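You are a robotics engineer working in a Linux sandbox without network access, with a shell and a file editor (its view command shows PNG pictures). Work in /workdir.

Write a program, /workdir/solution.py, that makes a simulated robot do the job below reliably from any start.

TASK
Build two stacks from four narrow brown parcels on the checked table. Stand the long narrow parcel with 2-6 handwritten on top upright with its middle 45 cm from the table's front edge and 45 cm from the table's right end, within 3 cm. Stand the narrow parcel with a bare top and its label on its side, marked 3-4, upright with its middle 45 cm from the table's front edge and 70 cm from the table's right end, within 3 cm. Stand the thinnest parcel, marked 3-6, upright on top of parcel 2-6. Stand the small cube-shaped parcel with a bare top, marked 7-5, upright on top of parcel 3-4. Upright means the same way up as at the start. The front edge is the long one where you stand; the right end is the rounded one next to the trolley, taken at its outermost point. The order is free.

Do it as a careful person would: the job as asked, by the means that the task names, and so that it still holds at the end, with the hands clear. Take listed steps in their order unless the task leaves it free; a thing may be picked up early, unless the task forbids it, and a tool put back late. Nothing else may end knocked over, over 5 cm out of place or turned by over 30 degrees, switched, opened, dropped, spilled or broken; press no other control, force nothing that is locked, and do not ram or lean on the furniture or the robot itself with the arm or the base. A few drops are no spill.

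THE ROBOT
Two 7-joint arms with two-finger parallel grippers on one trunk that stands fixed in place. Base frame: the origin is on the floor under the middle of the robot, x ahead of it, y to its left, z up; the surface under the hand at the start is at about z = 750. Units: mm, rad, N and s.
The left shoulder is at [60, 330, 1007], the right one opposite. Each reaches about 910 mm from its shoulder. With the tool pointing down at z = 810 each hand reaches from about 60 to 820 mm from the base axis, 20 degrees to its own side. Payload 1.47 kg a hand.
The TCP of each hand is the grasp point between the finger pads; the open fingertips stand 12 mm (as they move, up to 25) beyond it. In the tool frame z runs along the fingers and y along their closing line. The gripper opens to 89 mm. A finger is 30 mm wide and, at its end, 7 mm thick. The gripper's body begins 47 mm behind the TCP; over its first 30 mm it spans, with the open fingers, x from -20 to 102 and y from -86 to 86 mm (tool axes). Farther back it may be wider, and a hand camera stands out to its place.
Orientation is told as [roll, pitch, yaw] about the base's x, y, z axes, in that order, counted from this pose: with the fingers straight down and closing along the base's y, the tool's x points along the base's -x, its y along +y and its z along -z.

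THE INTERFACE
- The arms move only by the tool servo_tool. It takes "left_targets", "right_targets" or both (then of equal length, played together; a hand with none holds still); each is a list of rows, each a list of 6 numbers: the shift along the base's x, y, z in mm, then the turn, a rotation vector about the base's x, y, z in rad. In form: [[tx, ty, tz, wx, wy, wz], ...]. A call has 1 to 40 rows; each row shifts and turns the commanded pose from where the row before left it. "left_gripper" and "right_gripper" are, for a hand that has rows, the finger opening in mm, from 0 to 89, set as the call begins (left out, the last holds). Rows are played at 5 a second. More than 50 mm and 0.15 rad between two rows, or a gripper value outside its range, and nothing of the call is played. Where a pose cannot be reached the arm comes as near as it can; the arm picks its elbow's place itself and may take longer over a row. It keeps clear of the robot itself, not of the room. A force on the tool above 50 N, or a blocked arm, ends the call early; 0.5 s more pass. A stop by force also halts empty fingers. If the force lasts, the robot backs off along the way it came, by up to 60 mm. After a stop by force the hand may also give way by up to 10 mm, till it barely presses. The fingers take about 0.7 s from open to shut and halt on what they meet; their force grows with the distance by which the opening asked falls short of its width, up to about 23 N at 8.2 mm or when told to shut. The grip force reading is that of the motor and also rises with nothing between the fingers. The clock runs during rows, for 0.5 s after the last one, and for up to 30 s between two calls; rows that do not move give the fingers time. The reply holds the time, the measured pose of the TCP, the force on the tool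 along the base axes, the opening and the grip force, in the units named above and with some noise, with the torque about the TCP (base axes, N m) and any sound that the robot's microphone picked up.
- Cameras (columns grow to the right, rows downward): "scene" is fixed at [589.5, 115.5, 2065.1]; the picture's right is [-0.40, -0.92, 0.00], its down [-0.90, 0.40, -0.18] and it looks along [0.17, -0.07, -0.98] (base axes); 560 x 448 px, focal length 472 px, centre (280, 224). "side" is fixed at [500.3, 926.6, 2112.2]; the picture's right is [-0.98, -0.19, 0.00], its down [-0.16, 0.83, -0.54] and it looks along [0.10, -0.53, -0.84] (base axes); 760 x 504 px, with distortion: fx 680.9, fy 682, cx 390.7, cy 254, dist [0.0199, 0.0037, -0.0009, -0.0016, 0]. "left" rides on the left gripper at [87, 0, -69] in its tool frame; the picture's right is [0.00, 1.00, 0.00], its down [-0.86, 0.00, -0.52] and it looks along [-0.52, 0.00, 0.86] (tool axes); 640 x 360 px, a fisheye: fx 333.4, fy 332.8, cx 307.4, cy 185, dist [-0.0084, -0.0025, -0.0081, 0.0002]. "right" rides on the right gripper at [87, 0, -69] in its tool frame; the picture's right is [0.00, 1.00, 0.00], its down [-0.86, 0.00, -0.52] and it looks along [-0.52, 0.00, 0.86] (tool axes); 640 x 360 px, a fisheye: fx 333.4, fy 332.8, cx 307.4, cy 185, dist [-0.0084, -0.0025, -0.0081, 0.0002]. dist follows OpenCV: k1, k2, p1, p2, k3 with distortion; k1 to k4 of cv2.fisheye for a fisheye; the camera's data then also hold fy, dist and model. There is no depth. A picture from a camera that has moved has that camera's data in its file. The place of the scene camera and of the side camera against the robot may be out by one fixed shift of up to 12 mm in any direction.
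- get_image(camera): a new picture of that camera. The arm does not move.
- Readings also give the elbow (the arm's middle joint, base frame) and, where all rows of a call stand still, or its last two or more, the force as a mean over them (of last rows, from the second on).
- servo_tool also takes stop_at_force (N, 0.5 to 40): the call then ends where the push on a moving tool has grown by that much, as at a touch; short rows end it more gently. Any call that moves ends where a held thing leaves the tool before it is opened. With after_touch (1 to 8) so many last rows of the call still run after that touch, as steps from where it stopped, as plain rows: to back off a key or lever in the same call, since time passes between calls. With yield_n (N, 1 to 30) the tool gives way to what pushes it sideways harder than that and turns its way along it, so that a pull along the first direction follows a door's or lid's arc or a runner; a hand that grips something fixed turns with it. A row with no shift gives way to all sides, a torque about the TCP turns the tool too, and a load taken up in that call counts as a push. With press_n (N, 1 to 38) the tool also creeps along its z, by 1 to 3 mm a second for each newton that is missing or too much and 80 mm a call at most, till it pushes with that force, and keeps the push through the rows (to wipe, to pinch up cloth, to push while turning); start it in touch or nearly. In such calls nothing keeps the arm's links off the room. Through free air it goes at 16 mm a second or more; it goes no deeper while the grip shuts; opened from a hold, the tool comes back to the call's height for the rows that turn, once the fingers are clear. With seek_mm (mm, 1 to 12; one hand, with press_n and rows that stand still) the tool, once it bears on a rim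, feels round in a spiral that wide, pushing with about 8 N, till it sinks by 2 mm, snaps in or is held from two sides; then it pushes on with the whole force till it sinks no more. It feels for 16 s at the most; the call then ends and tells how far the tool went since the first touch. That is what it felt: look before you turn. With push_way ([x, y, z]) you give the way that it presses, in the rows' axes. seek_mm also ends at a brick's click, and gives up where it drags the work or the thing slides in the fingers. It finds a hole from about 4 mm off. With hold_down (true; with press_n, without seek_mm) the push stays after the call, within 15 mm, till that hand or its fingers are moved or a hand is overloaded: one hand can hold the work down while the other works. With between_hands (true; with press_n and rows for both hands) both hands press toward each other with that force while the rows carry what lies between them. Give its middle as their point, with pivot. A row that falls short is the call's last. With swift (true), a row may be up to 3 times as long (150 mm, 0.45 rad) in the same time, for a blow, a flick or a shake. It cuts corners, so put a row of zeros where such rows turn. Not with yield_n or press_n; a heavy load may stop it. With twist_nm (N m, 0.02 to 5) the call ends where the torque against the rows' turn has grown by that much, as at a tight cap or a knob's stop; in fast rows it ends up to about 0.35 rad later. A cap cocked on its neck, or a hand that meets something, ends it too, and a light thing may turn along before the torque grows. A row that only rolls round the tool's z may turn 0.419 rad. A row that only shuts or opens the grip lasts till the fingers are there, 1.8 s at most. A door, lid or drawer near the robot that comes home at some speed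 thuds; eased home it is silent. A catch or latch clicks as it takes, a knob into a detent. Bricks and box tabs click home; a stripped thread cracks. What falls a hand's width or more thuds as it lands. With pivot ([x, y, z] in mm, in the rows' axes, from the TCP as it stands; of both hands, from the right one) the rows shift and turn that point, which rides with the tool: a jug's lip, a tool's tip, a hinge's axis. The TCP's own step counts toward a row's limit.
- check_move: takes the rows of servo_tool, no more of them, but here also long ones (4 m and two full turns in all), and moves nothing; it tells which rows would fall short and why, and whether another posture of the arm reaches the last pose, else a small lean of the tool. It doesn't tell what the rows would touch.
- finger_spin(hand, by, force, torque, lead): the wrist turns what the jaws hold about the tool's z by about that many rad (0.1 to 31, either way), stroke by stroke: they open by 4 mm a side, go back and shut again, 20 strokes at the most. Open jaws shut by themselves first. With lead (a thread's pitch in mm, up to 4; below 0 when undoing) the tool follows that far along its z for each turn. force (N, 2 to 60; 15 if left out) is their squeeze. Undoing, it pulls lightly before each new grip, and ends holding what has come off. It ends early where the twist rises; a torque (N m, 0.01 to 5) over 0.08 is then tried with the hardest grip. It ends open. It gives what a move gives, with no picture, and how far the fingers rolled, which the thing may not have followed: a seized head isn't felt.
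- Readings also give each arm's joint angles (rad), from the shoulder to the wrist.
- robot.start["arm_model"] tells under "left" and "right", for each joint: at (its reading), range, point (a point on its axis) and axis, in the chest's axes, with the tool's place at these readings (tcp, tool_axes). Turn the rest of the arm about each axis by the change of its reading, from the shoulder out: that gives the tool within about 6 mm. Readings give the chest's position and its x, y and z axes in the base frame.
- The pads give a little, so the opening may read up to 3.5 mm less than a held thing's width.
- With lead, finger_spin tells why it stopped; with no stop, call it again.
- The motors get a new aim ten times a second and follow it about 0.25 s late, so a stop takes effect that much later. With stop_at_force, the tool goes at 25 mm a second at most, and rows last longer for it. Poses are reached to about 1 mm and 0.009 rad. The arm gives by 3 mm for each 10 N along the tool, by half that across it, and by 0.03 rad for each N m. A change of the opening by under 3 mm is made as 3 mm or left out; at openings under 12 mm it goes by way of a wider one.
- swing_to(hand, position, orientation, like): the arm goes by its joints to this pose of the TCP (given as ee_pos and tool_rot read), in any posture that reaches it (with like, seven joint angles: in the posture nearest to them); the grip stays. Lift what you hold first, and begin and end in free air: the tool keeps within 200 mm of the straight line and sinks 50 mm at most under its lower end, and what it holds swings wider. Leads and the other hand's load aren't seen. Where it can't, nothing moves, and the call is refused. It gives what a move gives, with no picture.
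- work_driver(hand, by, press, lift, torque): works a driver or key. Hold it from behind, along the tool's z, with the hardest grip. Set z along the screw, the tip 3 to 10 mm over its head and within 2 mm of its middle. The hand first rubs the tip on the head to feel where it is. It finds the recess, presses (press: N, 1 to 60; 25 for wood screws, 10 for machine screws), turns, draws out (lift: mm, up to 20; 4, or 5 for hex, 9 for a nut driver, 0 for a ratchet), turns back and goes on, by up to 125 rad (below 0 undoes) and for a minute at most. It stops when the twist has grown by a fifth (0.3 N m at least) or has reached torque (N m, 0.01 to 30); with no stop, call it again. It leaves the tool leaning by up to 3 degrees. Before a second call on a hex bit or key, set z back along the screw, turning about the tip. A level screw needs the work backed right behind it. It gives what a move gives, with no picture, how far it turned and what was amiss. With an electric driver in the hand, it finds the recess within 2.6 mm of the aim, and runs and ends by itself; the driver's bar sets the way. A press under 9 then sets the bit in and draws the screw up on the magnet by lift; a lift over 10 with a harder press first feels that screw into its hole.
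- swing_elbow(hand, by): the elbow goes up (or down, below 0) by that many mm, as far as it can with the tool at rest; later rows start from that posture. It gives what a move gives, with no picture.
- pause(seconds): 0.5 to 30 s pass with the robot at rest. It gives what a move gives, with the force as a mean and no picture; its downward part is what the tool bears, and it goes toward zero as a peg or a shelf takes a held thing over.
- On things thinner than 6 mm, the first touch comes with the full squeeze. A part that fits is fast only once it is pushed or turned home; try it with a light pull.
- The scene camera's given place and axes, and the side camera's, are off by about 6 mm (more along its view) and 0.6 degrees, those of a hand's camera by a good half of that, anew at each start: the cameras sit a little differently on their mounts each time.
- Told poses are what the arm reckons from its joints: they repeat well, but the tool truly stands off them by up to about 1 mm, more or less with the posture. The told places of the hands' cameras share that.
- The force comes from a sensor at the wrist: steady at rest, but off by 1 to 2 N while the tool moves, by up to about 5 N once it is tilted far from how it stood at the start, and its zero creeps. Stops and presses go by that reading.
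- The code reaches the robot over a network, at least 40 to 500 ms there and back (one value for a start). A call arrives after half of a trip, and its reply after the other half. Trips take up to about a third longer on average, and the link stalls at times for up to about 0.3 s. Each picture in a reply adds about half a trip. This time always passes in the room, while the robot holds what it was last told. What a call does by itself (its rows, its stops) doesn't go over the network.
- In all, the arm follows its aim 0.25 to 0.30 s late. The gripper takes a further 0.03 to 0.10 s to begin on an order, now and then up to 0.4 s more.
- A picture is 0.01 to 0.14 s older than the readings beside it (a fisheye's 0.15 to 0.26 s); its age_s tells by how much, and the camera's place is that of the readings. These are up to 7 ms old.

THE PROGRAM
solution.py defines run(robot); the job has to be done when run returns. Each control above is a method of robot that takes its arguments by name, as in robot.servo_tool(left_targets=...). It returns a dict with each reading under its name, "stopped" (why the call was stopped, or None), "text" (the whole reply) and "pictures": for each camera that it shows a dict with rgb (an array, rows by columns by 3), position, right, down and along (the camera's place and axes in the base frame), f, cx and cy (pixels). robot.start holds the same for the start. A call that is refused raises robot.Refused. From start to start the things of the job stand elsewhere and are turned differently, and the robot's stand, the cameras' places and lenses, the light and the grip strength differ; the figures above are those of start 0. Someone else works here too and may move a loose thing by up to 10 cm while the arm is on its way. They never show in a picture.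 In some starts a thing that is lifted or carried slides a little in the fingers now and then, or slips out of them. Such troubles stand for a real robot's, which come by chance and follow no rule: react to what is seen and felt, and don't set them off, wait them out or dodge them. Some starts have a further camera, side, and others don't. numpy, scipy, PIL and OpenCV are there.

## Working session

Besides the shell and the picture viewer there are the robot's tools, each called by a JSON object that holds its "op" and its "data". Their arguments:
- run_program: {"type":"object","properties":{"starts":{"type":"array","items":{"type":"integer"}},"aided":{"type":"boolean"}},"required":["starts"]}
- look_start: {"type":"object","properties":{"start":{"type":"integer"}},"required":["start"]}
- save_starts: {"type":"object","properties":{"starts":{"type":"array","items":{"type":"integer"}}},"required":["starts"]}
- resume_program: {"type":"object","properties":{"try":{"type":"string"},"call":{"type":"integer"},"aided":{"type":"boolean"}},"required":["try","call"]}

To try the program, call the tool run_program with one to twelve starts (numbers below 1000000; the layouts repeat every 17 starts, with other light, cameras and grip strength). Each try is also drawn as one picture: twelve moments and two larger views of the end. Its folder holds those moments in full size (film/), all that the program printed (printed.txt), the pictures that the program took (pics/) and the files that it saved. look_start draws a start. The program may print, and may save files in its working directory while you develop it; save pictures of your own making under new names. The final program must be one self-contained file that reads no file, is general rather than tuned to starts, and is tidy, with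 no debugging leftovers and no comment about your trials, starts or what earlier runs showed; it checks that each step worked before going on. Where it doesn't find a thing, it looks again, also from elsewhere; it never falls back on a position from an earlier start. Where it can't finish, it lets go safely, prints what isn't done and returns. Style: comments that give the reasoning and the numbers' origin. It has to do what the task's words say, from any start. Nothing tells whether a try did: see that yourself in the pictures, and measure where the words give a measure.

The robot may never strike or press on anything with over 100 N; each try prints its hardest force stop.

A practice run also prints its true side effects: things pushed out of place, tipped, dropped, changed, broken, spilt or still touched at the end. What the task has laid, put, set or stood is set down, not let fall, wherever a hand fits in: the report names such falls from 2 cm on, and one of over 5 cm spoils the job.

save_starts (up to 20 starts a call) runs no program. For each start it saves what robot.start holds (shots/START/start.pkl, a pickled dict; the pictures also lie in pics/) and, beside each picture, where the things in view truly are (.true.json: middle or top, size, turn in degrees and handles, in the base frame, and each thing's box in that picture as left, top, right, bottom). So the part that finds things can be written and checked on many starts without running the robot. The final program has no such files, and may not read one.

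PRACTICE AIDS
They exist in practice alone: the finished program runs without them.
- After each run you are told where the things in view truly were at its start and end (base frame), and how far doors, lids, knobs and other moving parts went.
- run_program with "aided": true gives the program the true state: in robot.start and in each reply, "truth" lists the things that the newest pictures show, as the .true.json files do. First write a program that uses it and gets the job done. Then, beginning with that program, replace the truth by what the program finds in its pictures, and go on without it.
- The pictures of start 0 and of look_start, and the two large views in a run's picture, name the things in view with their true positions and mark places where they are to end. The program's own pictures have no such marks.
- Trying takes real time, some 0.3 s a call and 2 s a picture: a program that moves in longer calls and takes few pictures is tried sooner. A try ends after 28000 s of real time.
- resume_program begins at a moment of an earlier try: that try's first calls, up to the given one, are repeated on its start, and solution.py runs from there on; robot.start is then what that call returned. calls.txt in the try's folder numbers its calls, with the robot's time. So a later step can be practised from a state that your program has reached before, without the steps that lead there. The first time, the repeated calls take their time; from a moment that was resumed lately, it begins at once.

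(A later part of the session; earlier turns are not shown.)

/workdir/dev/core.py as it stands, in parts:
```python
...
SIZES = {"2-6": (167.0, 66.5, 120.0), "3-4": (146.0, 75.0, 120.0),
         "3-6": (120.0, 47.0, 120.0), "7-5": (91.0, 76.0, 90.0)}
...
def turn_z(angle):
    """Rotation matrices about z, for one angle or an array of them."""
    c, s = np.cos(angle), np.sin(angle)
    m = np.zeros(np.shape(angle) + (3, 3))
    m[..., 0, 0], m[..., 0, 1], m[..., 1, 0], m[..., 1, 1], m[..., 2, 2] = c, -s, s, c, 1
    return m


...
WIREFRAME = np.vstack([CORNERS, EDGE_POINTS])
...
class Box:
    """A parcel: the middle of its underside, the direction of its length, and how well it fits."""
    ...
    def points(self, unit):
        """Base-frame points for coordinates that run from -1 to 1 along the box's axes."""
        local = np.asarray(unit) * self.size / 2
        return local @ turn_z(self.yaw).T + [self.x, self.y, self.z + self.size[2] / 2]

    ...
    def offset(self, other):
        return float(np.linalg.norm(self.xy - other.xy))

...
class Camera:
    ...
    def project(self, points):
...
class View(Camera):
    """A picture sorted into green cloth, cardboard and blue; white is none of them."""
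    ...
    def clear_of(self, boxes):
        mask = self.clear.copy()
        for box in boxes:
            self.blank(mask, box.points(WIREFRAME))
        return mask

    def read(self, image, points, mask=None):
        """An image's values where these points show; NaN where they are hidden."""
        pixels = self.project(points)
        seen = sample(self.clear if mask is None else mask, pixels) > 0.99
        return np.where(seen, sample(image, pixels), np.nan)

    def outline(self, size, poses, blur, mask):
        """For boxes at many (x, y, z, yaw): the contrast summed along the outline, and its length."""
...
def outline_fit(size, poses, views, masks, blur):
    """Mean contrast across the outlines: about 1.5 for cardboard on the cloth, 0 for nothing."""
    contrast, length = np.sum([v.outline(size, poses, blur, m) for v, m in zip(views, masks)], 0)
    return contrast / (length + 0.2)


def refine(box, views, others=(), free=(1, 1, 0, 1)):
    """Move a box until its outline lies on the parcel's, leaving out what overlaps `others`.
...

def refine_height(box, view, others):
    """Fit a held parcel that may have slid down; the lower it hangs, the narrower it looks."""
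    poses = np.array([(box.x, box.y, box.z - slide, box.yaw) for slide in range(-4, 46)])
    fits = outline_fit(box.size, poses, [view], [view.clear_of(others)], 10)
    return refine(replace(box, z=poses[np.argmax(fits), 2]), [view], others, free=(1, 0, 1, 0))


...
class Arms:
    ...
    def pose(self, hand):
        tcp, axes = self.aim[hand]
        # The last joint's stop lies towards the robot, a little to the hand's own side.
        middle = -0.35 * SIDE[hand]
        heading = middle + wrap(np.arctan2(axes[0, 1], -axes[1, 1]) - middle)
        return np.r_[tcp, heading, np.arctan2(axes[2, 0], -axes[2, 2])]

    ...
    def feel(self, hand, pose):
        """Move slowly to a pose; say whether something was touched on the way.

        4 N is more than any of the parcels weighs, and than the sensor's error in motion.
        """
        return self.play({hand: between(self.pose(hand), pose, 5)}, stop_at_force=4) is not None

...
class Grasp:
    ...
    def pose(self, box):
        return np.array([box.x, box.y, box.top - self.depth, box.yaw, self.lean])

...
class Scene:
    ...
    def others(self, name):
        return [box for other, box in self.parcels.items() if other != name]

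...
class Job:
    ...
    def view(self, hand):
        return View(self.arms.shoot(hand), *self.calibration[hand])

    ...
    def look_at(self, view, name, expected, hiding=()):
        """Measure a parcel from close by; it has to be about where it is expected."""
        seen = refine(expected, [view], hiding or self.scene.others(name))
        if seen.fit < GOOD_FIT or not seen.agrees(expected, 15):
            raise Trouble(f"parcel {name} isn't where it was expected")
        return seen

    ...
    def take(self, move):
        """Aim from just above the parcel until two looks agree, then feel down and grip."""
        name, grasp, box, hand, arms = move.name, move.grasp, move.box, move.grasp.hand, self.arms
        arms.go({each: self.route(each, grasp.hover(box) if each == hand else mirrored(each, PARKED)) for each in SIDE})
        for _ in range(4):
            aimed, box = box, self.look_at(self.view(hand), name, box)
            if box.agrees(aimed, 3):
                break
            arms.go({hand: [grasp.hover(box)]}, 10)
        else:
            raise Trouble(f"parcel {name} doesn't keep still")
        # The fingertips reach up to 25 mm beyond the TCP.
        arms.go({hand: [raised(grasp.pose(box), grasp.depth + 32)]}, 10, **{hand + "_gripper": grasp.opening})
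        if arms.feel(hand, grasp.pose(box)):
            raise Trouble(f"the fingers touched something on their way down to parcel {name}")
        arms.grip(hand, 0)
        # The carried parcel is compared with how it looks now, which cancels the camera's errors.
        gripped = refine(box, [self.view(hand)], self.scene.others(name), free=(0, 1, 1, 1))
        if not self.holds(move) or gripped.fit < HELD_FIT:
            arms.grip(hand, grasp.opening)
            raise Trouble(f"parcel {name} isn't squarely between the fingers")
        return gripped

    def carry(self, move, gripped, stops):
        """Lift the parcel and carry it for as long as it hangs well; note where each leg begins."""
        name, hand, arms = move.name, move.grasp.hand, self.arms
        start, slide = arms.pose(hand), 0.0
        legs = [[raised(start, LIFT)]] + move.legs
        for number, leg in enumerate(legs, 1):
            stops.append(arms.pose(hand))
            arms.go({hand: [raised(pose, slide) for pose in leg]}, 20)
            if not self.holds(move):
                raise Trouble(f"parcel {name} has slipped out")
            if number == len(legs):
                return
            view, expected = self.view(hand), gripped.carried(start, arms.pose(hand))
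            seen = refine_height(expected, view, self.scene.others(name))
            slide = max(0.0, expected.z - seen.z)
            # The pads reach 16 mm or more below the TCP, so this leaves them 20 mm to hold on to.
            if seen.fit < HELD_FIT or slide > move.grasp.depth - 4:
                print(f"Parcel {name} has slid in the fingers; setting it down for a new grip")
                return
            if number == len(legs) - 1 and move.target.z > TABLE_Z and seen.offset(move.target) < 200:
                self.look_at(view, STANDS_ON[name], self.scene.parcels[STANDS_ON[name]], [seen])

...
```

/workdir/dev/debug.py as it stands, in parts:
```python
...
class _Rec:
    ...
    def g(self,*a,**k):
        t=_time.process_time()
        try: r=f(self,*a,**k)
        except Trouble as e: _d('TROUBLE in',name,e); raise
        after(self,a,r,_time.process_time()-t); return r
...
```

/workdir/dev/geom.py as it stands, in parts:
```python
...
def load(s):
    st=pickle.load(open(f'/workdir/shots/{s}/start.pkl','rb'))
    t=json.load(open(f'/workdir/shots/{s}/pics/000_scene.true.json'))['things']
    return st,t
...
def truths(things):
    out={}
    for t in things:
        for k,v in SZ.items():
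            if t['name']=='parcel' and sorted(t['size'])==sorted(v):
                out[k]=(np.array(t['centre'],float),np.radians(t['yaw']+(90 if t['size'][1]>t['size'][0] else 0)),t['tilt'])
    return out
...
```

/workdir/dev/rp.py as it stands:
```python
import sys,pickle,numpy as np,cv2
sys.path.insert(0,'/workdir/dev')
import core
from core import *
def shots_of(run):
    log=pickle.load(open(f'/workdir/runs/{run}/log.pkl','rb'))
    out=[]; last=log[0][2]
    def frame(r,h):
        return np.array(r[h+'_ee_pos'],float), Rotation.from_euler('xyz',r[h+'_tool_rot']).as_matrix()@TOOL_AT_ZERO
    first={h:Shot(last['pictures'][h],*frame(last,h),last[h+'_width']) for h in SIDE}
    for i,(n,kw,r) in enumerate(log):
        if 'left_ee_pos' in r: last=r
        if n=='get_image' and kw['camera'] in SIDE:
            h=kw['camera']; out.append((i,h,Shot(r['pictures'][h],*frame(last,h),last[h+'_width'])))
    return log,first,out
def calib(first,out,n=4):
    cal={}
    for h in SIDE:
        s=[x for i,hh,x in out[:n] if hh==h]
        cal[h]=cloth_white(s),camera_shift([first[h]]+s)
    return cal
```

```bash
cd /workdir; grep -h -m1 SURVEY runs/009*/debug.txt | cut -c1-150; grep -n -B14 -A8 'TROUBLE in take the fingers' runs/009_start8/debug.txt | cut -c1-170; echo; grep -v '^    \|SURVEY' runs/009_start112/debug.txt | grep -v '^  #.* l n.* r n' | cut -c1-130 | sed 's/stopped in row/STOP/; s/(.* hand): the force.*//' 
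```

```text
SURVEY cpu4.9 corner [ 332.5 -547.9] 0.0039 clutter 3781 {'left': [0.9, -2.0, 3.6], 'right': [-0.6, 1.5, -7.4]}
SURVEY cpu4.3 corner [ 378.7 -595.7] -0.0064 clutter 3447 {'left': [1.6, -0.1, -4.2], 'right': [-1.6, 2.5, 2.4]}
SURVEY cpu5.2 corner [ 431.6 -539.7] -0.0039 clutter 2070 {'left': [2.2, 2.6, 3.8], 'right': [1.9, 0.8, -1.5]}
SURVEY cpu5.1 corner [ 378.1 -592.1] -0.0036 clutter 3242 {'left': [-0.9, -2.8, 1.2], 'right': [-1.2, 0.1, 9.0]}
SURVEY cpu4.8 corner [ 428.7 -540.6] -0.0039 clutter 2111 {'left': [-2.1, 3.6, -1.2], 'right': [-0.5, 1.8, 4.4]}
SURVEY cpu4.9 corner [ 382.8 -601.9] -0.0004 clutter 3424 {'left': [-0.5, -1.9, 1.6], 'right': [0.6, 2.2, 2.0]}
59-INHAND 3-6 slide -3.2 (811.4,-302.3,895.8,-0.8 f1.44 h120) true [811.0, -302.0] z898.0 yaw0.0 tilt0
60-LOOK 2-6 (813.1,-154.2,750.0,-0.0 f1.23 h120) true [811.0, -151.0] z750.0 yaw-90.0 tilt0
61-  #57 86.1 r n9 [811.4, -152.3, 986.6] F[-0.5, 0.1, -1.6] w48.0 
62-  #58 88.4 r n9 [811.6, -152.4, 959.0] F[-1.1, 0.1, -1.3] w48.0 stopped in row 8 (right hand): the force on the tool changed by as much as was asked; the 
63-  #59 90.0 r n3 [811.7, -152.3, 959.0] F[-0.4, 0.2, -0.1] w88.8 
64-  #60 92.2 r n8 [772.1, -152.6, 1079.7] F[-0.4, 0.1, -0.5] w88.8 
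65-LOOK 3-6 (812.0,-152.8,870.0,-1.1 f1.18 h120) true [812.0, -152.0] z870.0 yaw0.0 tilt0
66-PLAN cpu0.0 ('7-5', 'left', 'lean25 d29 o89.0', [[[810, 268, 839]], [[810, 268, 959]], [[811, 98, 959]]])
67-  #63 96.5 l n18 [587.9, 341.1, 883.8] F[0.1, 0.1, 0.1] w88.8 r n18 [440.8, -350.2, 1129.9] F[-0.2, -0.5, -0.4] w88.8 
68-LOOK 7-5 (586.2,336.3,750.0,-88.7 f1.30 h90) true [585.0, 339.0] z750.0 yaw-179.0 tilt0
69-  #65 97.7 l n2 [587.3, 336.2, 884.3] F[0.0, -0.3, -0.2] w88.8 
70-LOOK 7-5 (586.2,336.3,750.0,-89.0 f1.22 h90) true [585.0, 339.0] z750.0 yaw-179.0 tilt0
71-  #67 99.0 l n3 [587.8, 336.2, 871.3] F[0.0, -0.3, -0.2] w88.8 
72-  #68 102.5 l n13 [587.3, 336.5, 810.1] F[0.0, -0.2, -0.3] w88.8 stopped in row 13 (left hand): the force on the tool changed by as much as was asked; the 
73:TROUBLE in take the fingers touched something on their way down to parcel 7-5
74-  #69 107.5 l n22 [560.5, 189.7, 1149.6] F[-0.3, 0.1, -0.1] w88.8 r n22 [560.2, -190.2, 1149.4] F[-0.6, -0.1, -0.5] w88.8 
75-  #72 109.7 l n7 [689.6, 230.4, 1149.6] F[-0.1, 0.3, -0.1] w88.8 r n7 [691.2, -229.9, 1149.8] F[-0.2, 0.2, -0.1] w88.8 
76-SURVEY cpu4.5 corner [ 382.8 -601.9] -0.0004 clutter 2986 {'left': [-0.5, -1.9, 1.6], 'right': [0.6, 2.2, 2.0]}
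77-    2-6 (812.6,-151.7,750.0,-0.3 f1.58 h120) true [811.0, -151.0] z750.0 yaw-90.0 tilt0
78-    3-4 (811.2,98.5,750.0,0.3 f1.36 h120) true [811.0, 98.0] z750.0 yaw-90.0 tilt0
79-    3-6 (812.0,-152.8,870.0,-1.1 f1.18 h120) true [812.0, -152.0] z870.0 yaw0.0 tilt0
80-    7-5 (586.9,341.0,750.0,92.4 f1.26 h90) true [585.0, 339.0] z750.0 yaw-179.0 tilt0
81-PLAN cpu0.0 ('7-5', 'left', 'lean25 d29 o89.0', [[[810, 268, 839]], [[810, 268, 959]], [[811, 98, 959]]])

PLAN cpu0.1 ('2-6', 'right', 'lean35 d22 o89.0', [[[861, -91, 876]]])
TROUBLE in look_at parcel 2-6 isn't where it was expected
TROUBLE in take parcel 2-6 isn't where it was expected
PLAN cpu0.1 ('2-6', 'right', 'lean35 d10 o76.5', [[[861, -91, 888]]])
LOOK 2-6 (584.9,-125.3,750.0,-0.8 f1.30 h120) true [587.0, -124.0] z750.0 yaw-91.0 tilt0
  #25 47.0 r n2 [583.8, -126.8, 915.2] F[0.9, -0.7, -0.6] w88.8 
LOOK 2-6 (586.1,-124.8,750.0,-0.8 f1.34 h120) true [587.0, -124.0] z750.0 yaw-91.0 tilt0
  #27 48.5 r n3 [585.3, -126.0, 902.7] F[1.3, -0.6, -0.3] w76.8 
  #28 50.9 r n9 [585.2, -126.1, 860.8] F[1.3, -0.7, -0.5] w76.8 
  #29 52.4 r n3 [584.9, -126.0, 861.5] F[1.1, -0.2, 1.8] w68.4 
GRIPPED 2-6 (586.1,-126.8,749.5,-1.8 f1.28 h120) true [587.0, -126.0] z750.0 yaw-91.0 tilt0
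  #31 53.9 r n3 [585.4, -126.5, 888.1] F[1.1, -0.8, -3.3] w68.4 
INHAND 2-6 slide 2.4 (587.0,-126.8,775.1,-1.8 f1.25 h120) true [587.0, -126.0] z776.0 yaw-91.0 tilt0
  #33 57.9 r n15 [860.9, -92.8, 890.8] F[1.0, -0.8, -3.2] w68.4 
  #34 60.4 r n10 [861.5, -92.1, 861.3] F[0.4, -0.8, -1.3] w68.4 STOP 9 
  #35 61.7 r n3 [861.5, -92.6, 861.1] F[1.0, -0.9, -0.4] w76.8 
  #36 63.5 r n6 [851.2, -92.8, 959.9] F[1.0, -0.8, -0.5] w76.8 
  #37 65.0 r n3 [851.2, -93.0, 959.9] F[0.9, -0.8, -0.6] w88.8 
LOOK 2-6 (863.0,-91.8,750.0,-0.2 f1.55 h120) true [863.0, -92.0] z750.0 yaw-91.0 tilt0
PLAN cpu0.1 ('3-4', 'left', 'lean30 d26 o89.0', [[[862, 159, 872]]])
LOOK 3-4 (621.2,181.8,750.0,0.3 f1.48 h120) true [620.0, 182.0] z750.0 yaw-90.0 tilt0
  #42 71.3 l n3 [622.5, 180.6, 900.9] F[0.4, -0.1, -0.1] w88.8 
  #43 74.4 l n12 [622.4, 180.4, 843.9] F[0.4, -0.4, 0.0] w88.8 
  #44 76.1 l n3 [622.6, 180.2, 846.2] F[0.1, -0.6, 4.7] w76.8 
GRIPPED 3-4 (621.3,178.1,747.1,1.3 f0.81 h120) true [621.0, 180.0] z750.0 yaw-90.0 tilt0
  #46 77.5 l n3 [621.8, 180.8, 871.2] F[0.4, -0.1, -2.4] w76.5 
INHAND 3-4 slide 2.6 (621.8,178.1,772.5,1.3 f0.90 h120) true [620.0, 181.0] z775.0 yaw-90.0 tilt0
  #48 81.2 l n14 [862.3, 156.9, 873.7] F[0.0, -0.2, -1.2] w75.6 
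  #49 82.4 l n10 [862.9, 157.0, 872.3] F[-0.5, 0.0, 0.4] w75.6 STOP 3 
  #50 83.7 l n3 [863.0, 157.3, 872.1] F[0.2, -0.5, 0.2] w88.8 
  #51 85.7 l n6 [853.0, 157.3, 960.2] F[0.1, -0.3, 0.0] w88.8 
TROUBLE in look_at parcel 3-4 isn't where it was expected
PLAN cpu0.1 ('3-4', 'left', 'lean30 d26 o89.0', [[[862, 159, 872]]])
LOOK 3-4 (776.6,157.3,750.0,-0.1 f1.29 h120) true [775.0, 157.0] z750.0 yaw-91.0 tilt0
  #62 101.0 l n3 [776.6, 157.2, 901.1] F[0.4, -0.4, 0.7] w88.8 
  #63 104.1 l n12 [776.0, 157.0, 843.8] F[0.2, -0.2, 0.4] w88.8 
  #64 105.8 l n3 [776.2, 157.6, 845.8] F[-0.8, -0.1, 3.3] w75.9 
GRIPPED 3-4 (776.6,154.0,749.6,0.1 f0.97 h120) true [776.0, 157.0] z750.0 yaw-91.0 tilt0
  #66 107.8 l n3 [775.9, 157.3, 871.8] F[0.2, -0.3, -2.2] w75.6 
INHAND 3-4 slide 6.6 (775.7,154.0,771.0,0.1 f1.07 h120) true [776.0, 157.0] z770.0 yaw-90.0 tilt0
  #68 110.4 l n6 [861.5, 159.0, 879.1] F[0.1, -0.4, 0.6] w75.6 
  #69 111.6 l n10 [861.5, 159.0, 879.1] F[0.0, -0.4, 0.9] w75.6 STOP 3 
  #70 112.8 l n3 [861.5, 159.0, 879.1] F[0.1, -0.4, 0.2] w88.8 
  #71 114.7 l n6 [851.5, 158.6, 961.0] F[0.4, -0.2, 0.3] w88.8 
LOOK 3-4 (868.1,158.6,750.0,-0.3 f0.92 h120) true [844.0, 159.0] z750.0 yaw-90.0 tilt0
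PLAN cpu0.0 ('3-4', 'left', 'lean32 d24 o89.0', [[[862, 159, 874]]])
LOOK 3-4 (860.4,158.3,750.0,-0.0 f1.02 h120) true [844.0, 159.0] z750.0 yaw-90.0 tilt0
  #76 119.0 l n2 [860.6, 157.4, 914.9] F[0.3, -0.3, 0.4] w88.8 
LOOK 3-4 (866.3,158.3,750.0,0.3 f0.95 h120) true [844.0, 159.0] z750.0 yaw-90.0 tilt0
  #78 120.3 l n2 [865.7, 157.6, 914.7] F[0.3, -0.4, 0.3] w88.8 
LOOK 3-4 (862.4,158.2,750.0,-0.1 f0.96 h120) true [844.0, 159.0] z750.0 yaw-90.0 tilt0
  #80 121.6 l n2 [862.8, 158.2, 914.9] F[0.2, -0.2, 0.3] w88.8 
LOOK 3-4 (867.1,157.9,750.0,0.2 f0.97 h120) true [844.0, 159.0] z750.0 yaw-90.0 tilt0
  #82 122.8 l n2 [866.4, 157.4, 914.6] F[0.2, -0.3, 0.3] w88.8 
TROUBLE in take parcel 3-4 doesn't keep still
PLAN cpu0.1 ('3-4', 'left', 'lean30 d26 o89.0', [[[862, 159, 872]]])
LOOK 3-4 (844.9,158.4,750.0,0.2 f1.35 h120) true [844.0, 159.0] z750.0 yaw-90.0 tilt0
  #92 138.5 l n2 [844.8, 158.5, 914.6] F[0.1, -0.2, 0.0] w88.8 
LOOK 3-4 (844.6,158.0,750.0,-0.1 f1.31 h120) true [844.0, 159.0] z750.0 yaw-90.0 tilt0
  #94 139.9 l n3 [844.4, 159.0, 901.8] F[0.4, -0.3, 0.4] w88.8 
  #95 143.0 l n12 [845.1, 158.1, 844.8] F[0.2, -0.3, 0.6] w88.8 
  #96 144.7 l n3 [844.4, 158.4, 846.3] F[-0.3, 0.0, 3.0] w75.3 
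GRIPPED 3-4 (844.6,158.9,748.8,0.2 f0.94 h120) true [844.0, 158.0] z750.0 yaw-90.0 tilt0
  #98 146.2 l n3 [844.2, 158.2, 871.5] F[0.3, -0.4, -2.1] w75.3 
INHAND 3-4 slide 3.1 (844.6,158.9,773.6,0.2 f1.19 h120) true [844.0, 158.0] z775.0 yaw-90.0 tilt0
  #100 147.4 l n2 [861.9, 159.0, 875.2] F[0.4, -0.2, -2.1] w75.3 
  #101 149.8 l n10 [862.6, 159.0, 846.4] F[-0.1, -0.2, -0.9] w75.3 STOP 9 
  #102 151.1 l n3 [862.6, 158.9, 846.3] F[0.4, -0.3, 0.5] w88.5 
  #103 153.1 l n7 [852.1, 158.3, 960.0] F[0.3, -0.2, 0.4] w88.5 
LOOK 3-4 (863.6,159.0,750.0,-0.2 f1.26 h120) true [862.0, 158.0] z750.0 yaw-90.0 tilt0
PLAN cpu0.0 ('3-6', 'right', 'lean42 d16 o89.0', [[[862, -242, 882]], [[862, -242, 1002]], [[863, -92, 1002]]])
LOOK 3-6 (609.9,-209.1,750.0,-1.0 f1.07 h120) true [610.0, -209.0] z750.0 yaw178.0 tilt0
  #108 159.2 r n3 [609.1, -208.8, 913.8] F[1.4, -1.0, -0.6] w88.8 
LOOK 3-6 (610.4,-208.8,750.0,-1.4 f1.09 h120) true [610.0, -209.0] z750.0 yaw178.0 tilt0
  #110 160.7 r n3 [610.4, -207.4, 900.4] F[1.3, -1.0, -0.2] w88.8 
  #111 163.4 r n10 [609.9, -207.3, 853.2] F[1.4, -0.6, -0.4] w88.8 
  #112 165.1 r n3 [610.0, -207.6, 853.2] F[1.3, -1.1, 2.2] w48.0 
GRIPPED 3-6 (610.4,-207.1,747.5,-1.7 f1.28 h120) true [610.0, -208.0] z750.0 yaw179.0 tilt0
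  #114 166.5 r n3 [609.5, -207.6, 880.4] F[1.2, -0.7, -2.4] w48.0 
INHAND 3-6 slide 0.2 (609.5,-207.1,775.2,-1.7 f1.35 h120) true [610.0, -208.0] z777.0 yaw179.0 tilt0
  #116 170.2 r n14 [861.8, -240.2, 880.5] F[2.1, -1.1, -0.1] w48.0 
INHAND 3-6 slide 32.2 (876.9,-240.3,743.5,-0.5 f0.48 h120) true [840.0, -239.0] z750.0 yaw179.0 tilt0
  #118 171.6 r n9 [861.7, -239.9, 880.5] F[1.7, -0.8, -0.3] w48.0 STOP 3 
  #119 172.8 r n3 [861.5, -240.3, 879.8] F[1.2, -1.1, -0.5] w88.8 
  #120 174.5 r n5 [861.9, -240.3, 960.0] F[1.6, -1.1, -0.6] w88.8 
TROUBLE in look_at parcel 3-6 isn't where it was expected
PLAN cpu0.1 ('3-6', 'right', 'lean42 d16 o89.0', [[[862, -242, 882]], [[862, -242, 1002]], [[863, -92, 1002]]])
LOOK 3-6 (839.2,-239.3,750.0,-0.2 f1.23 h120) true [840.0, -239.0] z750.0 yaw179.0 tilt0
  #131 190.3 r n2 [839.4, -238.8, 914.3] F[1.5, -0.7, -0.7] w88.8 
LOOK 3-6 (838.8,-239.3,750.0,0.1 f1.23 h120) true [840.0, -239.0] z750.0 yaw179.0 tilt0
  #133 191.8 r n3 [838.6, -239.3, 901.7] F[1.4, -0.9, -0.6] w88.8 
  #134 194.5 r n10 [839.0, -239.6, 853.4] F[1.4, -1.0, -0.5] w88.8 
  #135 196.1 r n3 [839.1, -239.7, 853.4] F[1.4, -0.8, -0.5] w48.0 
GRIPPED 3-6 (838.8,-240.2,748.8,0.9 f1.21 h120) true [840.0, -239.0] z750.0 yaw180.0 tilt0
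  #137 197.6 r n3 [838.7, -239.2, 881.0] F[1.4, -0.7, -2.6] w48.0 
INHAND 3-6 slide 0.9 (838.8,-240.2,775.9,0.9 f1.07 h120) true [839.0, -239.0] z778.0 yaw180.0 tilt0
  #139 199.1 r n3 [862.7, -241.9, 882.6] F[1.2, -0.9, -2.4] w48.0 
INHAND 3-6 slide 0.4 (862.7,-242.6,777.2,0.5 f1.34 h120) true [863.0, -242.0] z779.0 yaw179.0 tilt0
  #141 201.0 r n7 [862.1, -242.2, 992.4] F[1.6, -0.9, -1.0] w37.5 STOP 6 (right hand): the held thing left the tool; the
TROUBLE in carry STOP 6 (right hand): the held thing left the tool; the commanded pose is now the measured one
  #142 202.2 r n3 [862.2, -242.0, 992.1] F[1.6, -0.9, -0.7] w88.5 
PLAN cpu0.1 ('3-6', 'right', 'lean42 d16 o89.0', [[[862, -242, 882]], [[862, -242, 1002]], [[863, -92, 1002]]])
LOOK 3-6 (862.7,-241.4,750.0,1.4 f1.23 h120) true [863.0, -242.0] z750.0 yaw-179.0 tilt0
  #152 217.7 r n2 [862.9, -241.6, 914.9] F[1.7, -1.0, -0.6] w88.5 
LOOK 3-6 (862.8,-241.4,750.0,1.3 f1.18 h120) true [863.0, -242.0] z750.0 yaw-179.0 tilt0
  #154 219.1 r n3 [862.9, -241.4, 901.8] F[1.3, -1.0, -0.7] w88.5 
  #155 221.8 r n10 [863.1, -241.6, 854.4] F[1.3, -1.2, -0.7] w88.5 
  #156 223.7 r n3 [863.1, -241.7, 854.4] F[1.4, -1.1, -0.8] w48.0 
GRIPPED 3-6 (862.9,-241.7,748.5,1.6 f1.22 h120) true [864.0, -242.0] z750.0 yaw-179.0 tilt0
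  #158 225.1 r n3 [862.8, -241.9, 882.2] F[1.4, -1.1, -2.3] w48.0 
INHAND 3-6 slide 0.5 (862.9,-241.7,776.0,1.6 f1.20 h120) true [863.0, -242.0] z778.0 yaw-179.0 tilt0
  #160 226.4 r n2 [861.9, -242.3, 882.6] F[1.4, -1.1, -2.6] w48.0 
INHAND 3-6 slide 0.5 (862.0,-242.1,776.5,0.1 f1.34 h120) true [862.0, -242.0] z778.0 yaw180.0 tilt0
  #162 228.7 r n7 [862.0, -241.6, 1003.0] F[1.3, -1.2, -2.4] w48.0 
INHAND 3-6 slide 0.9 (862.5,-242.1,896.1,0.1 f0.88 h120) true [863.0, -241.0] z899.0 yaw180.0 tilt0
LOOK 2-6 (863.0,-91.8,750.0,-0.3 f1.21 h120) true [863.0, -92.0] z750.0 yaw-91.0 tilt0
  #164 231.3 r n9 [862.8, -92.3, 1002.0] F[1.4, -1.0, -2.8] w48.0 
  #165 233.5 r n9 [862.8, -92.6, 974.1] F[1.7, -0.6, -1.1] w48.0 STOP 8 
  #166 234.8 r n3 [862.7, -92.8, 973.9] F[1.4, -1.1, -0.7] w88.8 
  #167 236.8 r n7 [843.2, -92.7, 1080.8] F[1.4, -0.9, -0.7] w88.8 
LOOK 3-6 (862.6,-91.4,870.0,-0.0 f1.18 h120) true [863.0, -93.0] z870.0 yaw180.0 tilt0
PLAN cpu0.1 ('7-5', 'left', 'lean32 d24 o89.0', [[[638, 278, 844], [864, 329, 844]], [[864, 329, 964]], [[864, 159, 964]]])
LOOK 7-5 (569.7,349.8,750.0,-46.3 f1.42 h90) true [569.0, 349.0] z750.0 yaw44.0 tilt0
  #172 242.8 l n3 [569.1, 349.2, 870.8] F[0.5, -0.2, 0.4] w88.5 
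  #173 245.8 l n12 [570.1, 348.6, 814.6] F[0.4, -0.2, 0.5] w88.5 
  #174 247.3 l n3 [570.4, 348.9, 817.3] F[-0.7, 0.0, 6.0] w78.9 
GRIPPED 7-5 (570.9,351.0,744.2,-47.6 f0.90 h90) true [570.0, 349.0] z750.0 yaw44.0 tilt0
  #176 248.8 l n3 [568.8, 349.3, 842.1] F[0.5, -0.4, -0.7] w78.0 
INHAND 7-5 slide 5.6 (571.4,350.4,766.6,-47.6 f1.24 h90) true [568.0, 349.0] z775.0 yaw43.0 tilt0
  #178 253.2 l n18 [863.6, 328.3, 847.5] F[0.4, -0.7, 0.1] w76.8 
INHAND 7-5 slide 30.2 (858.1,330.8,747.6,-1.5 f0.35 h90) true [847.0, 328.0] z750.0 yaw89.0 tilt0
  #180 254.6 l n10 [863.9, 328.9, 847.4] F[0.8, -0.2, 0.5] w76.8 STOP 3 
  #181 255.9 l n3 [863.8, 328.9, 847.4] F[0.5, -0.2, 0.4] w88.8 
  #182 257.7 l n6 [864.0, 328.1, 929.8] F[0.3, -0.2, 0.2] w88.8 
TROUBLE in look_at parcel 7-5 isn't where it was expected
PLAN cpu0.0 ('7-5', 'left', 'lean32 d24 o89.0', [[[864, 329, 844]], [[864, 329, 964]], [[864, 159, 964]]])
LOOK 7-5 (847.6,328.2,750.0,-1.5 f0.93 h90) true [847.0, 329.0] z750.0 yaw89.0 tilt0
  #193 274.8 l n2 [847.9, 328.1, 885.1] F[0.5, -0.5, 0.4] w88.8 
LOOK 7-5 (848.4,329.0,750.0,-0.4 f1.00 h90) true [847.0, 329.0] z750.0 yaw89.0 tilt0
  #195 276.3 l n3 [847.9, 328.1, 872.1] F[0.3, -0.5, 0.2] w88.8 
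  #196 279.3 l n12 [848.2, 328.5, 815.9] F[0.3, -0.6, 0.3] w88.8 
  #197 281.3 l n3 [848.6, 328.6, 817.6] F[-0.4, -0.6, 3.1] w76.5 
GRIPPED 7-5 (848.3,325.4,750.8,-0.5 f1.00 h90) true [848.0, 328.0] z750.0 yaw89.0 tilt0
  #199 282.8 l n3 [847.9, 328.9, 843.3] F[0.4, -0.5, -1.0] w76.5 
INHAND 7-5 slide 2.2 (848.0,325.4,776.5,-0.5 f0.97 h90) true [847.0, 329.0] z776.0 yaw89.0 tilt0
  #201 284.1 l n2 [863.9, 328.7, 845.8] F[0.4, -0.6, -0.6] w76.5 
INHAND 7-5 slide 2.9 (863.8,325.4,778.1,-0.3 f0.95 h90) true [863.0, 328.0] z778.0 yaw90.0 tilt0
  #203 286.5 l n8 [864.0, 328.7, 966.1] F[0.5, -0.8, -1.0] w75.6 
INHAND 7-5 slide 4.2 (864.2,325.4,897.4,-0.3 f1.28 h90) true [864.0, 328.0] z898.0 yaw89.0 tilt0
LOOK 3-4 (863.6,161.0,750.0,-1.4 f1.17 h120) true [862.0, 158.0] z750.0 yaw-90.0 tilt0
  #205 289.6 l n10 [862.6, 158.3, 967.4] F[0.1, -0.3, -0.8] w75.6 
  #206 291.9 l n10 [863.1, 158.5, 938.3] F[0.3, -0.9, 0.6] w75.6 STOP 8 
  #207 293.1 l n3 [863.1, 158.5, 938.2] F[0.5, -0.4, 0.1] w88.8 
  #208 295.2 l n7 [843.2, 158.6, 1050.2] F[0.4, -0.6, 0.1] w88.8 
LOOK 7-5 (863.4,159.4,870.0,1.8 f0.89 h90) true [863.0, 159.0] z870.0 yaw90.0 tilt0
PLAN cpu0.0 None
PLAN cpu0.0 None
```

```bash
cd /workdir/dev; python - <<'E'
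s=open('core.py').read()
s=s.replace('''def refine_height(box, view, others):
    """Fit a held parcel that may have slid down; the lower it hangs, the narrower it looks."""
    poses = np.array([(box.x, box.y, box.z - slide, box.yaw) for slide in range(-4, 46)])
    fits = outline_fit(box.size, poses, [view], [view.clear_of(others)], 10)
    return refine(replace(box, z=poses[np.argmax(fits), 2]), [view], others, free=(1, 0, 1, 0))
''','''def search(box, shifts, view, others, free):
    """Refine a box from whichever of these shifts, in its own axes, fits best."""
    poses = np.c_[shifts @ turn_z(box.yaw).T + [box.x, box.y, box.z], np.full(len(shifts), box.yaw)]
    fits = outline_fit(box.size, poses, [view], [view.clear_of(others)], 10)
    return refine(Box(box.size, *poses[np.argmax(fits)]), [view], others, free)


def find_standing(box, view, others):
    """Fit a parcel near a box.  Its sides fit all along its length, so its end is searched for."""
    shifts = [(along, across, 0) for along in range(-60, 61, 3) for across in range(-9, 10, 3)]
    return search(box, np.array(shifts), view, others, (1, 1, 0, 1))


def find_hanging(box, view, others):
    """Fit a held parcel that may have slid down; the lower it hangs, the narrower it looks."""
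    return search(box, np.outer(range(-4, 46), [0, 0, -1]), view, others, (1, 0, 1, 0))
''')
s=s.replace("seen = refine_height(","seen = find_hanging(")
s=s.replace("seen = refine(expected, [view], hiding or self.scene.others(name))","seen = find_standing(expected, view, hiding or self.scene.others(name))")
s=s.replace('''        if arms.feel(hand, grasp.pose(box)):
''','''        if arms.feel(hand, grasp.pose(box)) and arms.pose(hand)[2] > grasp.pose(box)[2] + 5:
''')
open('core.py','w').write(s)
d=open('debug.py').read().replace('refine_height','find_hanging'); open('debug.py','w').write(d)
E
cat > t12.py <<'E'
# every close look: old refine vs new search, against truth
from rp import *
import geom,re,glob,os
rng=np.random.default_rng(0)
for run in sys.argv[1:]:
  log,first,out=shots_of(run); cal=calib(first,out); TR={}; idx={i:(h,s) for i,h,s in out}; res=[]
  for i,(n,kw,r) in enumerate(log):
    TR.update(geom.truths(r.get('truth') or []))
    if i not in idx: continue
    h,s=idx[i]
    if s.tcp[2]>1100 or s.opening<85: continue
    v=View(s,*cal[h]); B={n:Box(SIZES[n],c[0],c[1],round(c[2]-SIZES[n][2]/2),y) for n,(c,y,t) in TR.items()}
    name=min(B,key=lambda n:np.linalg.norm(B[n].points([0,0,1])-s.tcp)); t=B[name]
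    oth=[b for n,b in B.items() if n!=name]
    d=rng.uniform(-30,30); e=replace(t,x=t.x+d*np.cos(t.yaw),y=t.y+d*np.sin(t.yaw))
    b=find_standing(e,v,oth); res.append((name,round(b.offset(t),1),round(b.fit,2)))
    if b.offset(t)>3.5 or b.fit<.9: print(run,i,res[-1],'hand off',np.round(s.tcp[:2]-t.xy))
  print(run,len(res),'max off',max(r[1] for r in res),'min fit',min(r[2] for r in res))
E
python t12.py $(cd ../runs; ls -d 008* 009*)
cat > t13.py <<'E'
from geom import *
ims=[]
for s in (0,4,10):
    st,t=load(s); tt=[x for x in t if 'top' in x][0]['top']; dx=tt[0]-960
    p=st['pictures']['left']; im=p['rgb'].copy()
    for (x,z,c) in ((382,750,(255,0,0)),(340,750,(255,255,0))):
        uv=project(p,np.array([[x+dx,y,z] for y in range(-300,700,20)],float))
        for u in uv: cv2.circle(im,tuple(np.round(u).astype(int)),1,c,-1)
    ims.append(im); print(p['position'],dx)
cv2.imwrite('/tmp/a.png',np.vstack(ims)[...,::-1])
E
python t13.py
```

```text
008_start0 23 max off 2.2 min fit 1.14
008_start2 8 max off 1.5 min fit 1.17
009_start1 9 max off 1.0 min fit 1.13
009_start105 9 max off 1.8 min fit 1.19
009_start112 9 ('2-6', 4.9, 0.42) hand off [13. 62.]
009_start112 209 ('7-5', 0.6, 0.89) hand off [-20.  -0.]
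009_start112 28 max off 4.9 min fit 0.42
009_start3 9 max off 1.7 min fit 1.24
009_start4 9 max off 2.9 min fit 1.07
009_start8 9 ('2-6', 28.7, 1.36) hand off [ 87. -24.]
009_start8 61 ('3-6', 12.1, 1.11) hand off [-40.  -1.]
009_start8 12 max off 28.7 min fit 1.11
[ 262.1  180.3 1194.3] 0.0
[ 272.8  159.  1171.7] 50.0
[ 239.6  217.6 1226.9] 50.0
```

View /tmp/a.png

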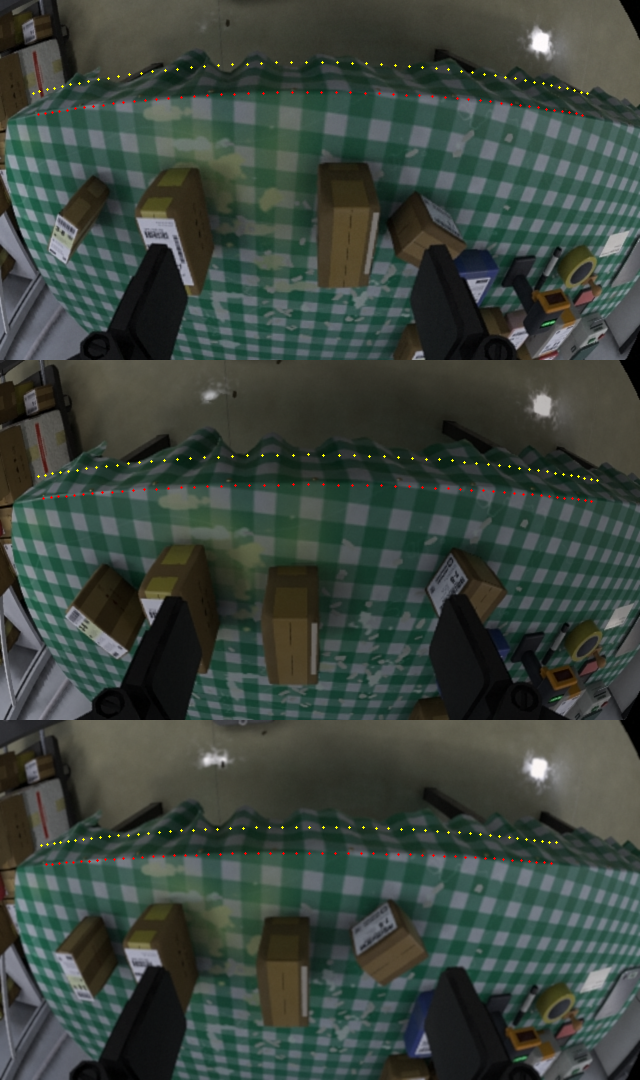

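```bash
cd /workdir/dev; cat > t14.py <<'E'
# For an assumed hem height, back-project the cloth's outer boundary from many start pictures; the right height makes them agree.
from geom import *
ys=np.arange(-250,500,10.); xs=np.arange(200,420,1.)
data=[]
for s in range(37):
    st,t=load(s); tt=[x for x in t if 'top' in x][0]['top']; dx,dy=tt[0]-960,tt[1]-60
    for h in('left','right'):
        p=st['pictures'][h]
        if p['position'][0]-dx>310: continue
        im=cv2.GaussianBlur(p['rgb'].astype(np.float32),(0,0),1)+4
        data.append((p,np.log(im[...,0]/im[...,1]),dx,dy))
for z in range(500,700,20):
    E=[]
    for p,red,dx,dy in data:
        X,Y=np.meshgrid(xs+dx,ys+dy); uv=project(p,np.stack([X,Y,np.full_like(X,z)],-1)).astype(np.float32)
        r=cv2.remap(red,uv[...,0],uv[...,1],cv2.INTER_LINEAR,borderValue=0)
        floor=np.median(r[:,20:50]); g=cv2.blur((r<floor-.16).astype(np.float32),(7,1))>.7
        e=np.where(g.any(1),xs[g.argmax(1)],np.nan); e[np.abs(ys+dy-p['position'][1])>330]=np.nan; E.append(e)
    E=np.array(E); m=np.nanmedian(E,0)
    print(z,'spread %.1f'%np.nanmedian(np.abs(E-m)),'hem x: min %.0f p10 %.0f median %.0f'%(np.nanmin(m),np.nanpercentile(m,10),np.nanmedian(m)))
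E
python t14.py 2>/dev/null; python - <<'E'
import sys; sys.path.insert(0,'/workdir/dev')
from rp import *
log,first,out=shots_of('009_start8'); idx={i:s for i,h,s in out}
cv2.imwrite('/tmp/a.png',np.hstack([idx[9].picture['rgb'],idx[61].picture['rgb']])[...,::-1])
E
```

```text
500 spread 5.0 hem x: min 349 p10 364 median 382
520 spread 5.0 hem x: min 348 p10 359 median 378
540 spread 4.0 hem x: min 349 p10 356 median 376
560 spread 3.5 hem x: min 347 p10 354 median 372
580 spread 3.0 hem x: min 346 p10 352 median 369
600 spread 4.0 hem x: min 345 p10 351 median 366
620 spread 5.0 hem x: min 343 p10 349 median 363
640 spread 6.0 hem x: min 341 p10 348 median 359
660 spread 6.0 hem x: min 339 p10 345 median 358
680 spread 7.0 hem x: min 336 p10 342 median 354
```

View /tmp/a.png

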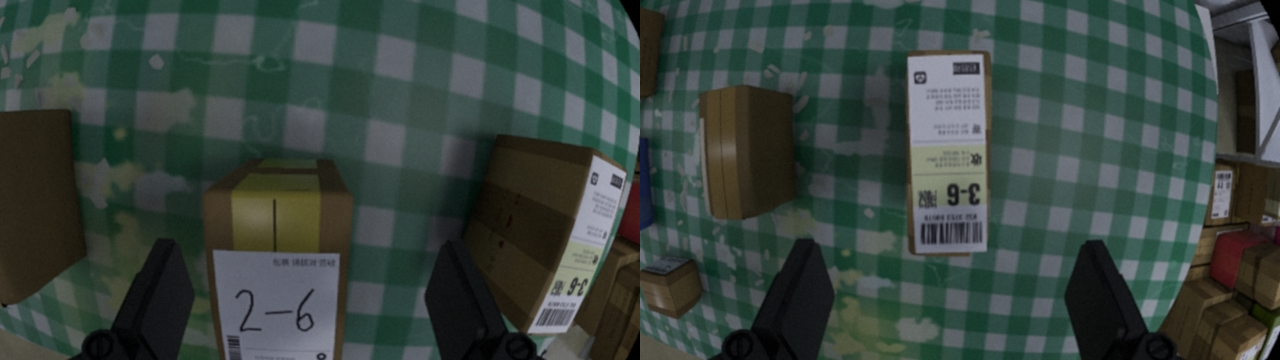

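```bash
cd /workdir/dev; cat > t15.py <<'E'
from rp import *
import geom
log,first,out=shots_of('009_start8'); cal=calib(first,out); idx={i:(h,s) for i,h,s in out}; TR={}
for i in range(62): TR.update(geom.truths(log[i][2].get('truth') or []))
h,s=idx[61]; v=View(s,*cal[h]); B={n:Box(SIZES[n],c[0],c[1],round(c[2]-SIZES[n][2]/2),y) for n,(c,y,t) in TR.items()}
t=B['3-6']; oth=[b for n,b in B.items() if n!='3-6']; m=v.clear_of(oth)
P=np.array([(t.x+d,t.y,t.z,t.yaw) for d in range(-21,22,3)])
for blur in(10,5,3):
    print(blur,outline_fit(t.size,P,[v],[m],blur).round(2)); print('  len',v.outline(t.size,P,blur,m)[1].round(2))
    print('  nomask',outline_fit(t.size,P,[v],[v.clear],blur).round(2))
im=(np.dstack([v.card,v.green,v.blue])*255*(0.3+0.7*m[...,None])).astype(np.uint8)
for u in v.project(t.points(WIREFRAME)): cv2.circle(im,tuple(np.round(u).astype(int)),1,(255,255,255),-1)
cv2.imwrite('/tmp/a.png',im[...,::-1])
E
python t15.py
```

```text
10 [ 0.05 -0.08  0.05  0.22  0.43  0.57  0.75  0.77  0.72  0.62  0.61  0.44
  0.29  0.31  0.09]
  len [2.83 2.26 2.27 2.28 2.3  1.73 1.8  1.82 2.99 3.01 1.81 1.8  1.79 2.38
 2.37]
  nomask [0.51 0.53 0.57 0.61 0.66 0.75 0.84 0.87 0.88 0.84 0.77 0.72 0.68 0.64
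 0.58]
5 [0.48 0.5  0.59 0.61 0.68 0.73 0.85 0.88 0.74 0.6  0.6  0.72 0.66 0.67
 0.54]
  len [5.04 4.79 4.92 4.82 4.83 4.66 4.76 5.84 5.82 5.92 5.91 4.67 4.63 5.02
 4.91]
  nomask [0.61 0.65 0.69 0.71 0.74 0.75 0.86 0.98 0.88 0.79 0.79 0.77 0.74 0.72
 0.65]
3 [0.78 0.83 0.88 0.88 0.9  0.96 0.83 1.06 0.83 0.82 0.81 0.92 0.88 0.87
 0.79]
  len [7.24 7.27 7.29 7.31 7.34 7.45 8.39 8.62 8.63 8.64 8.65 7.44 7.44 7.43
 7.43]
  nomask [0.67 0.71 0.76 0.76 0.77 0.82 0.8  1.06 0.83 0.82 0.81 0.8  0.76 0.75
 0.68]
```

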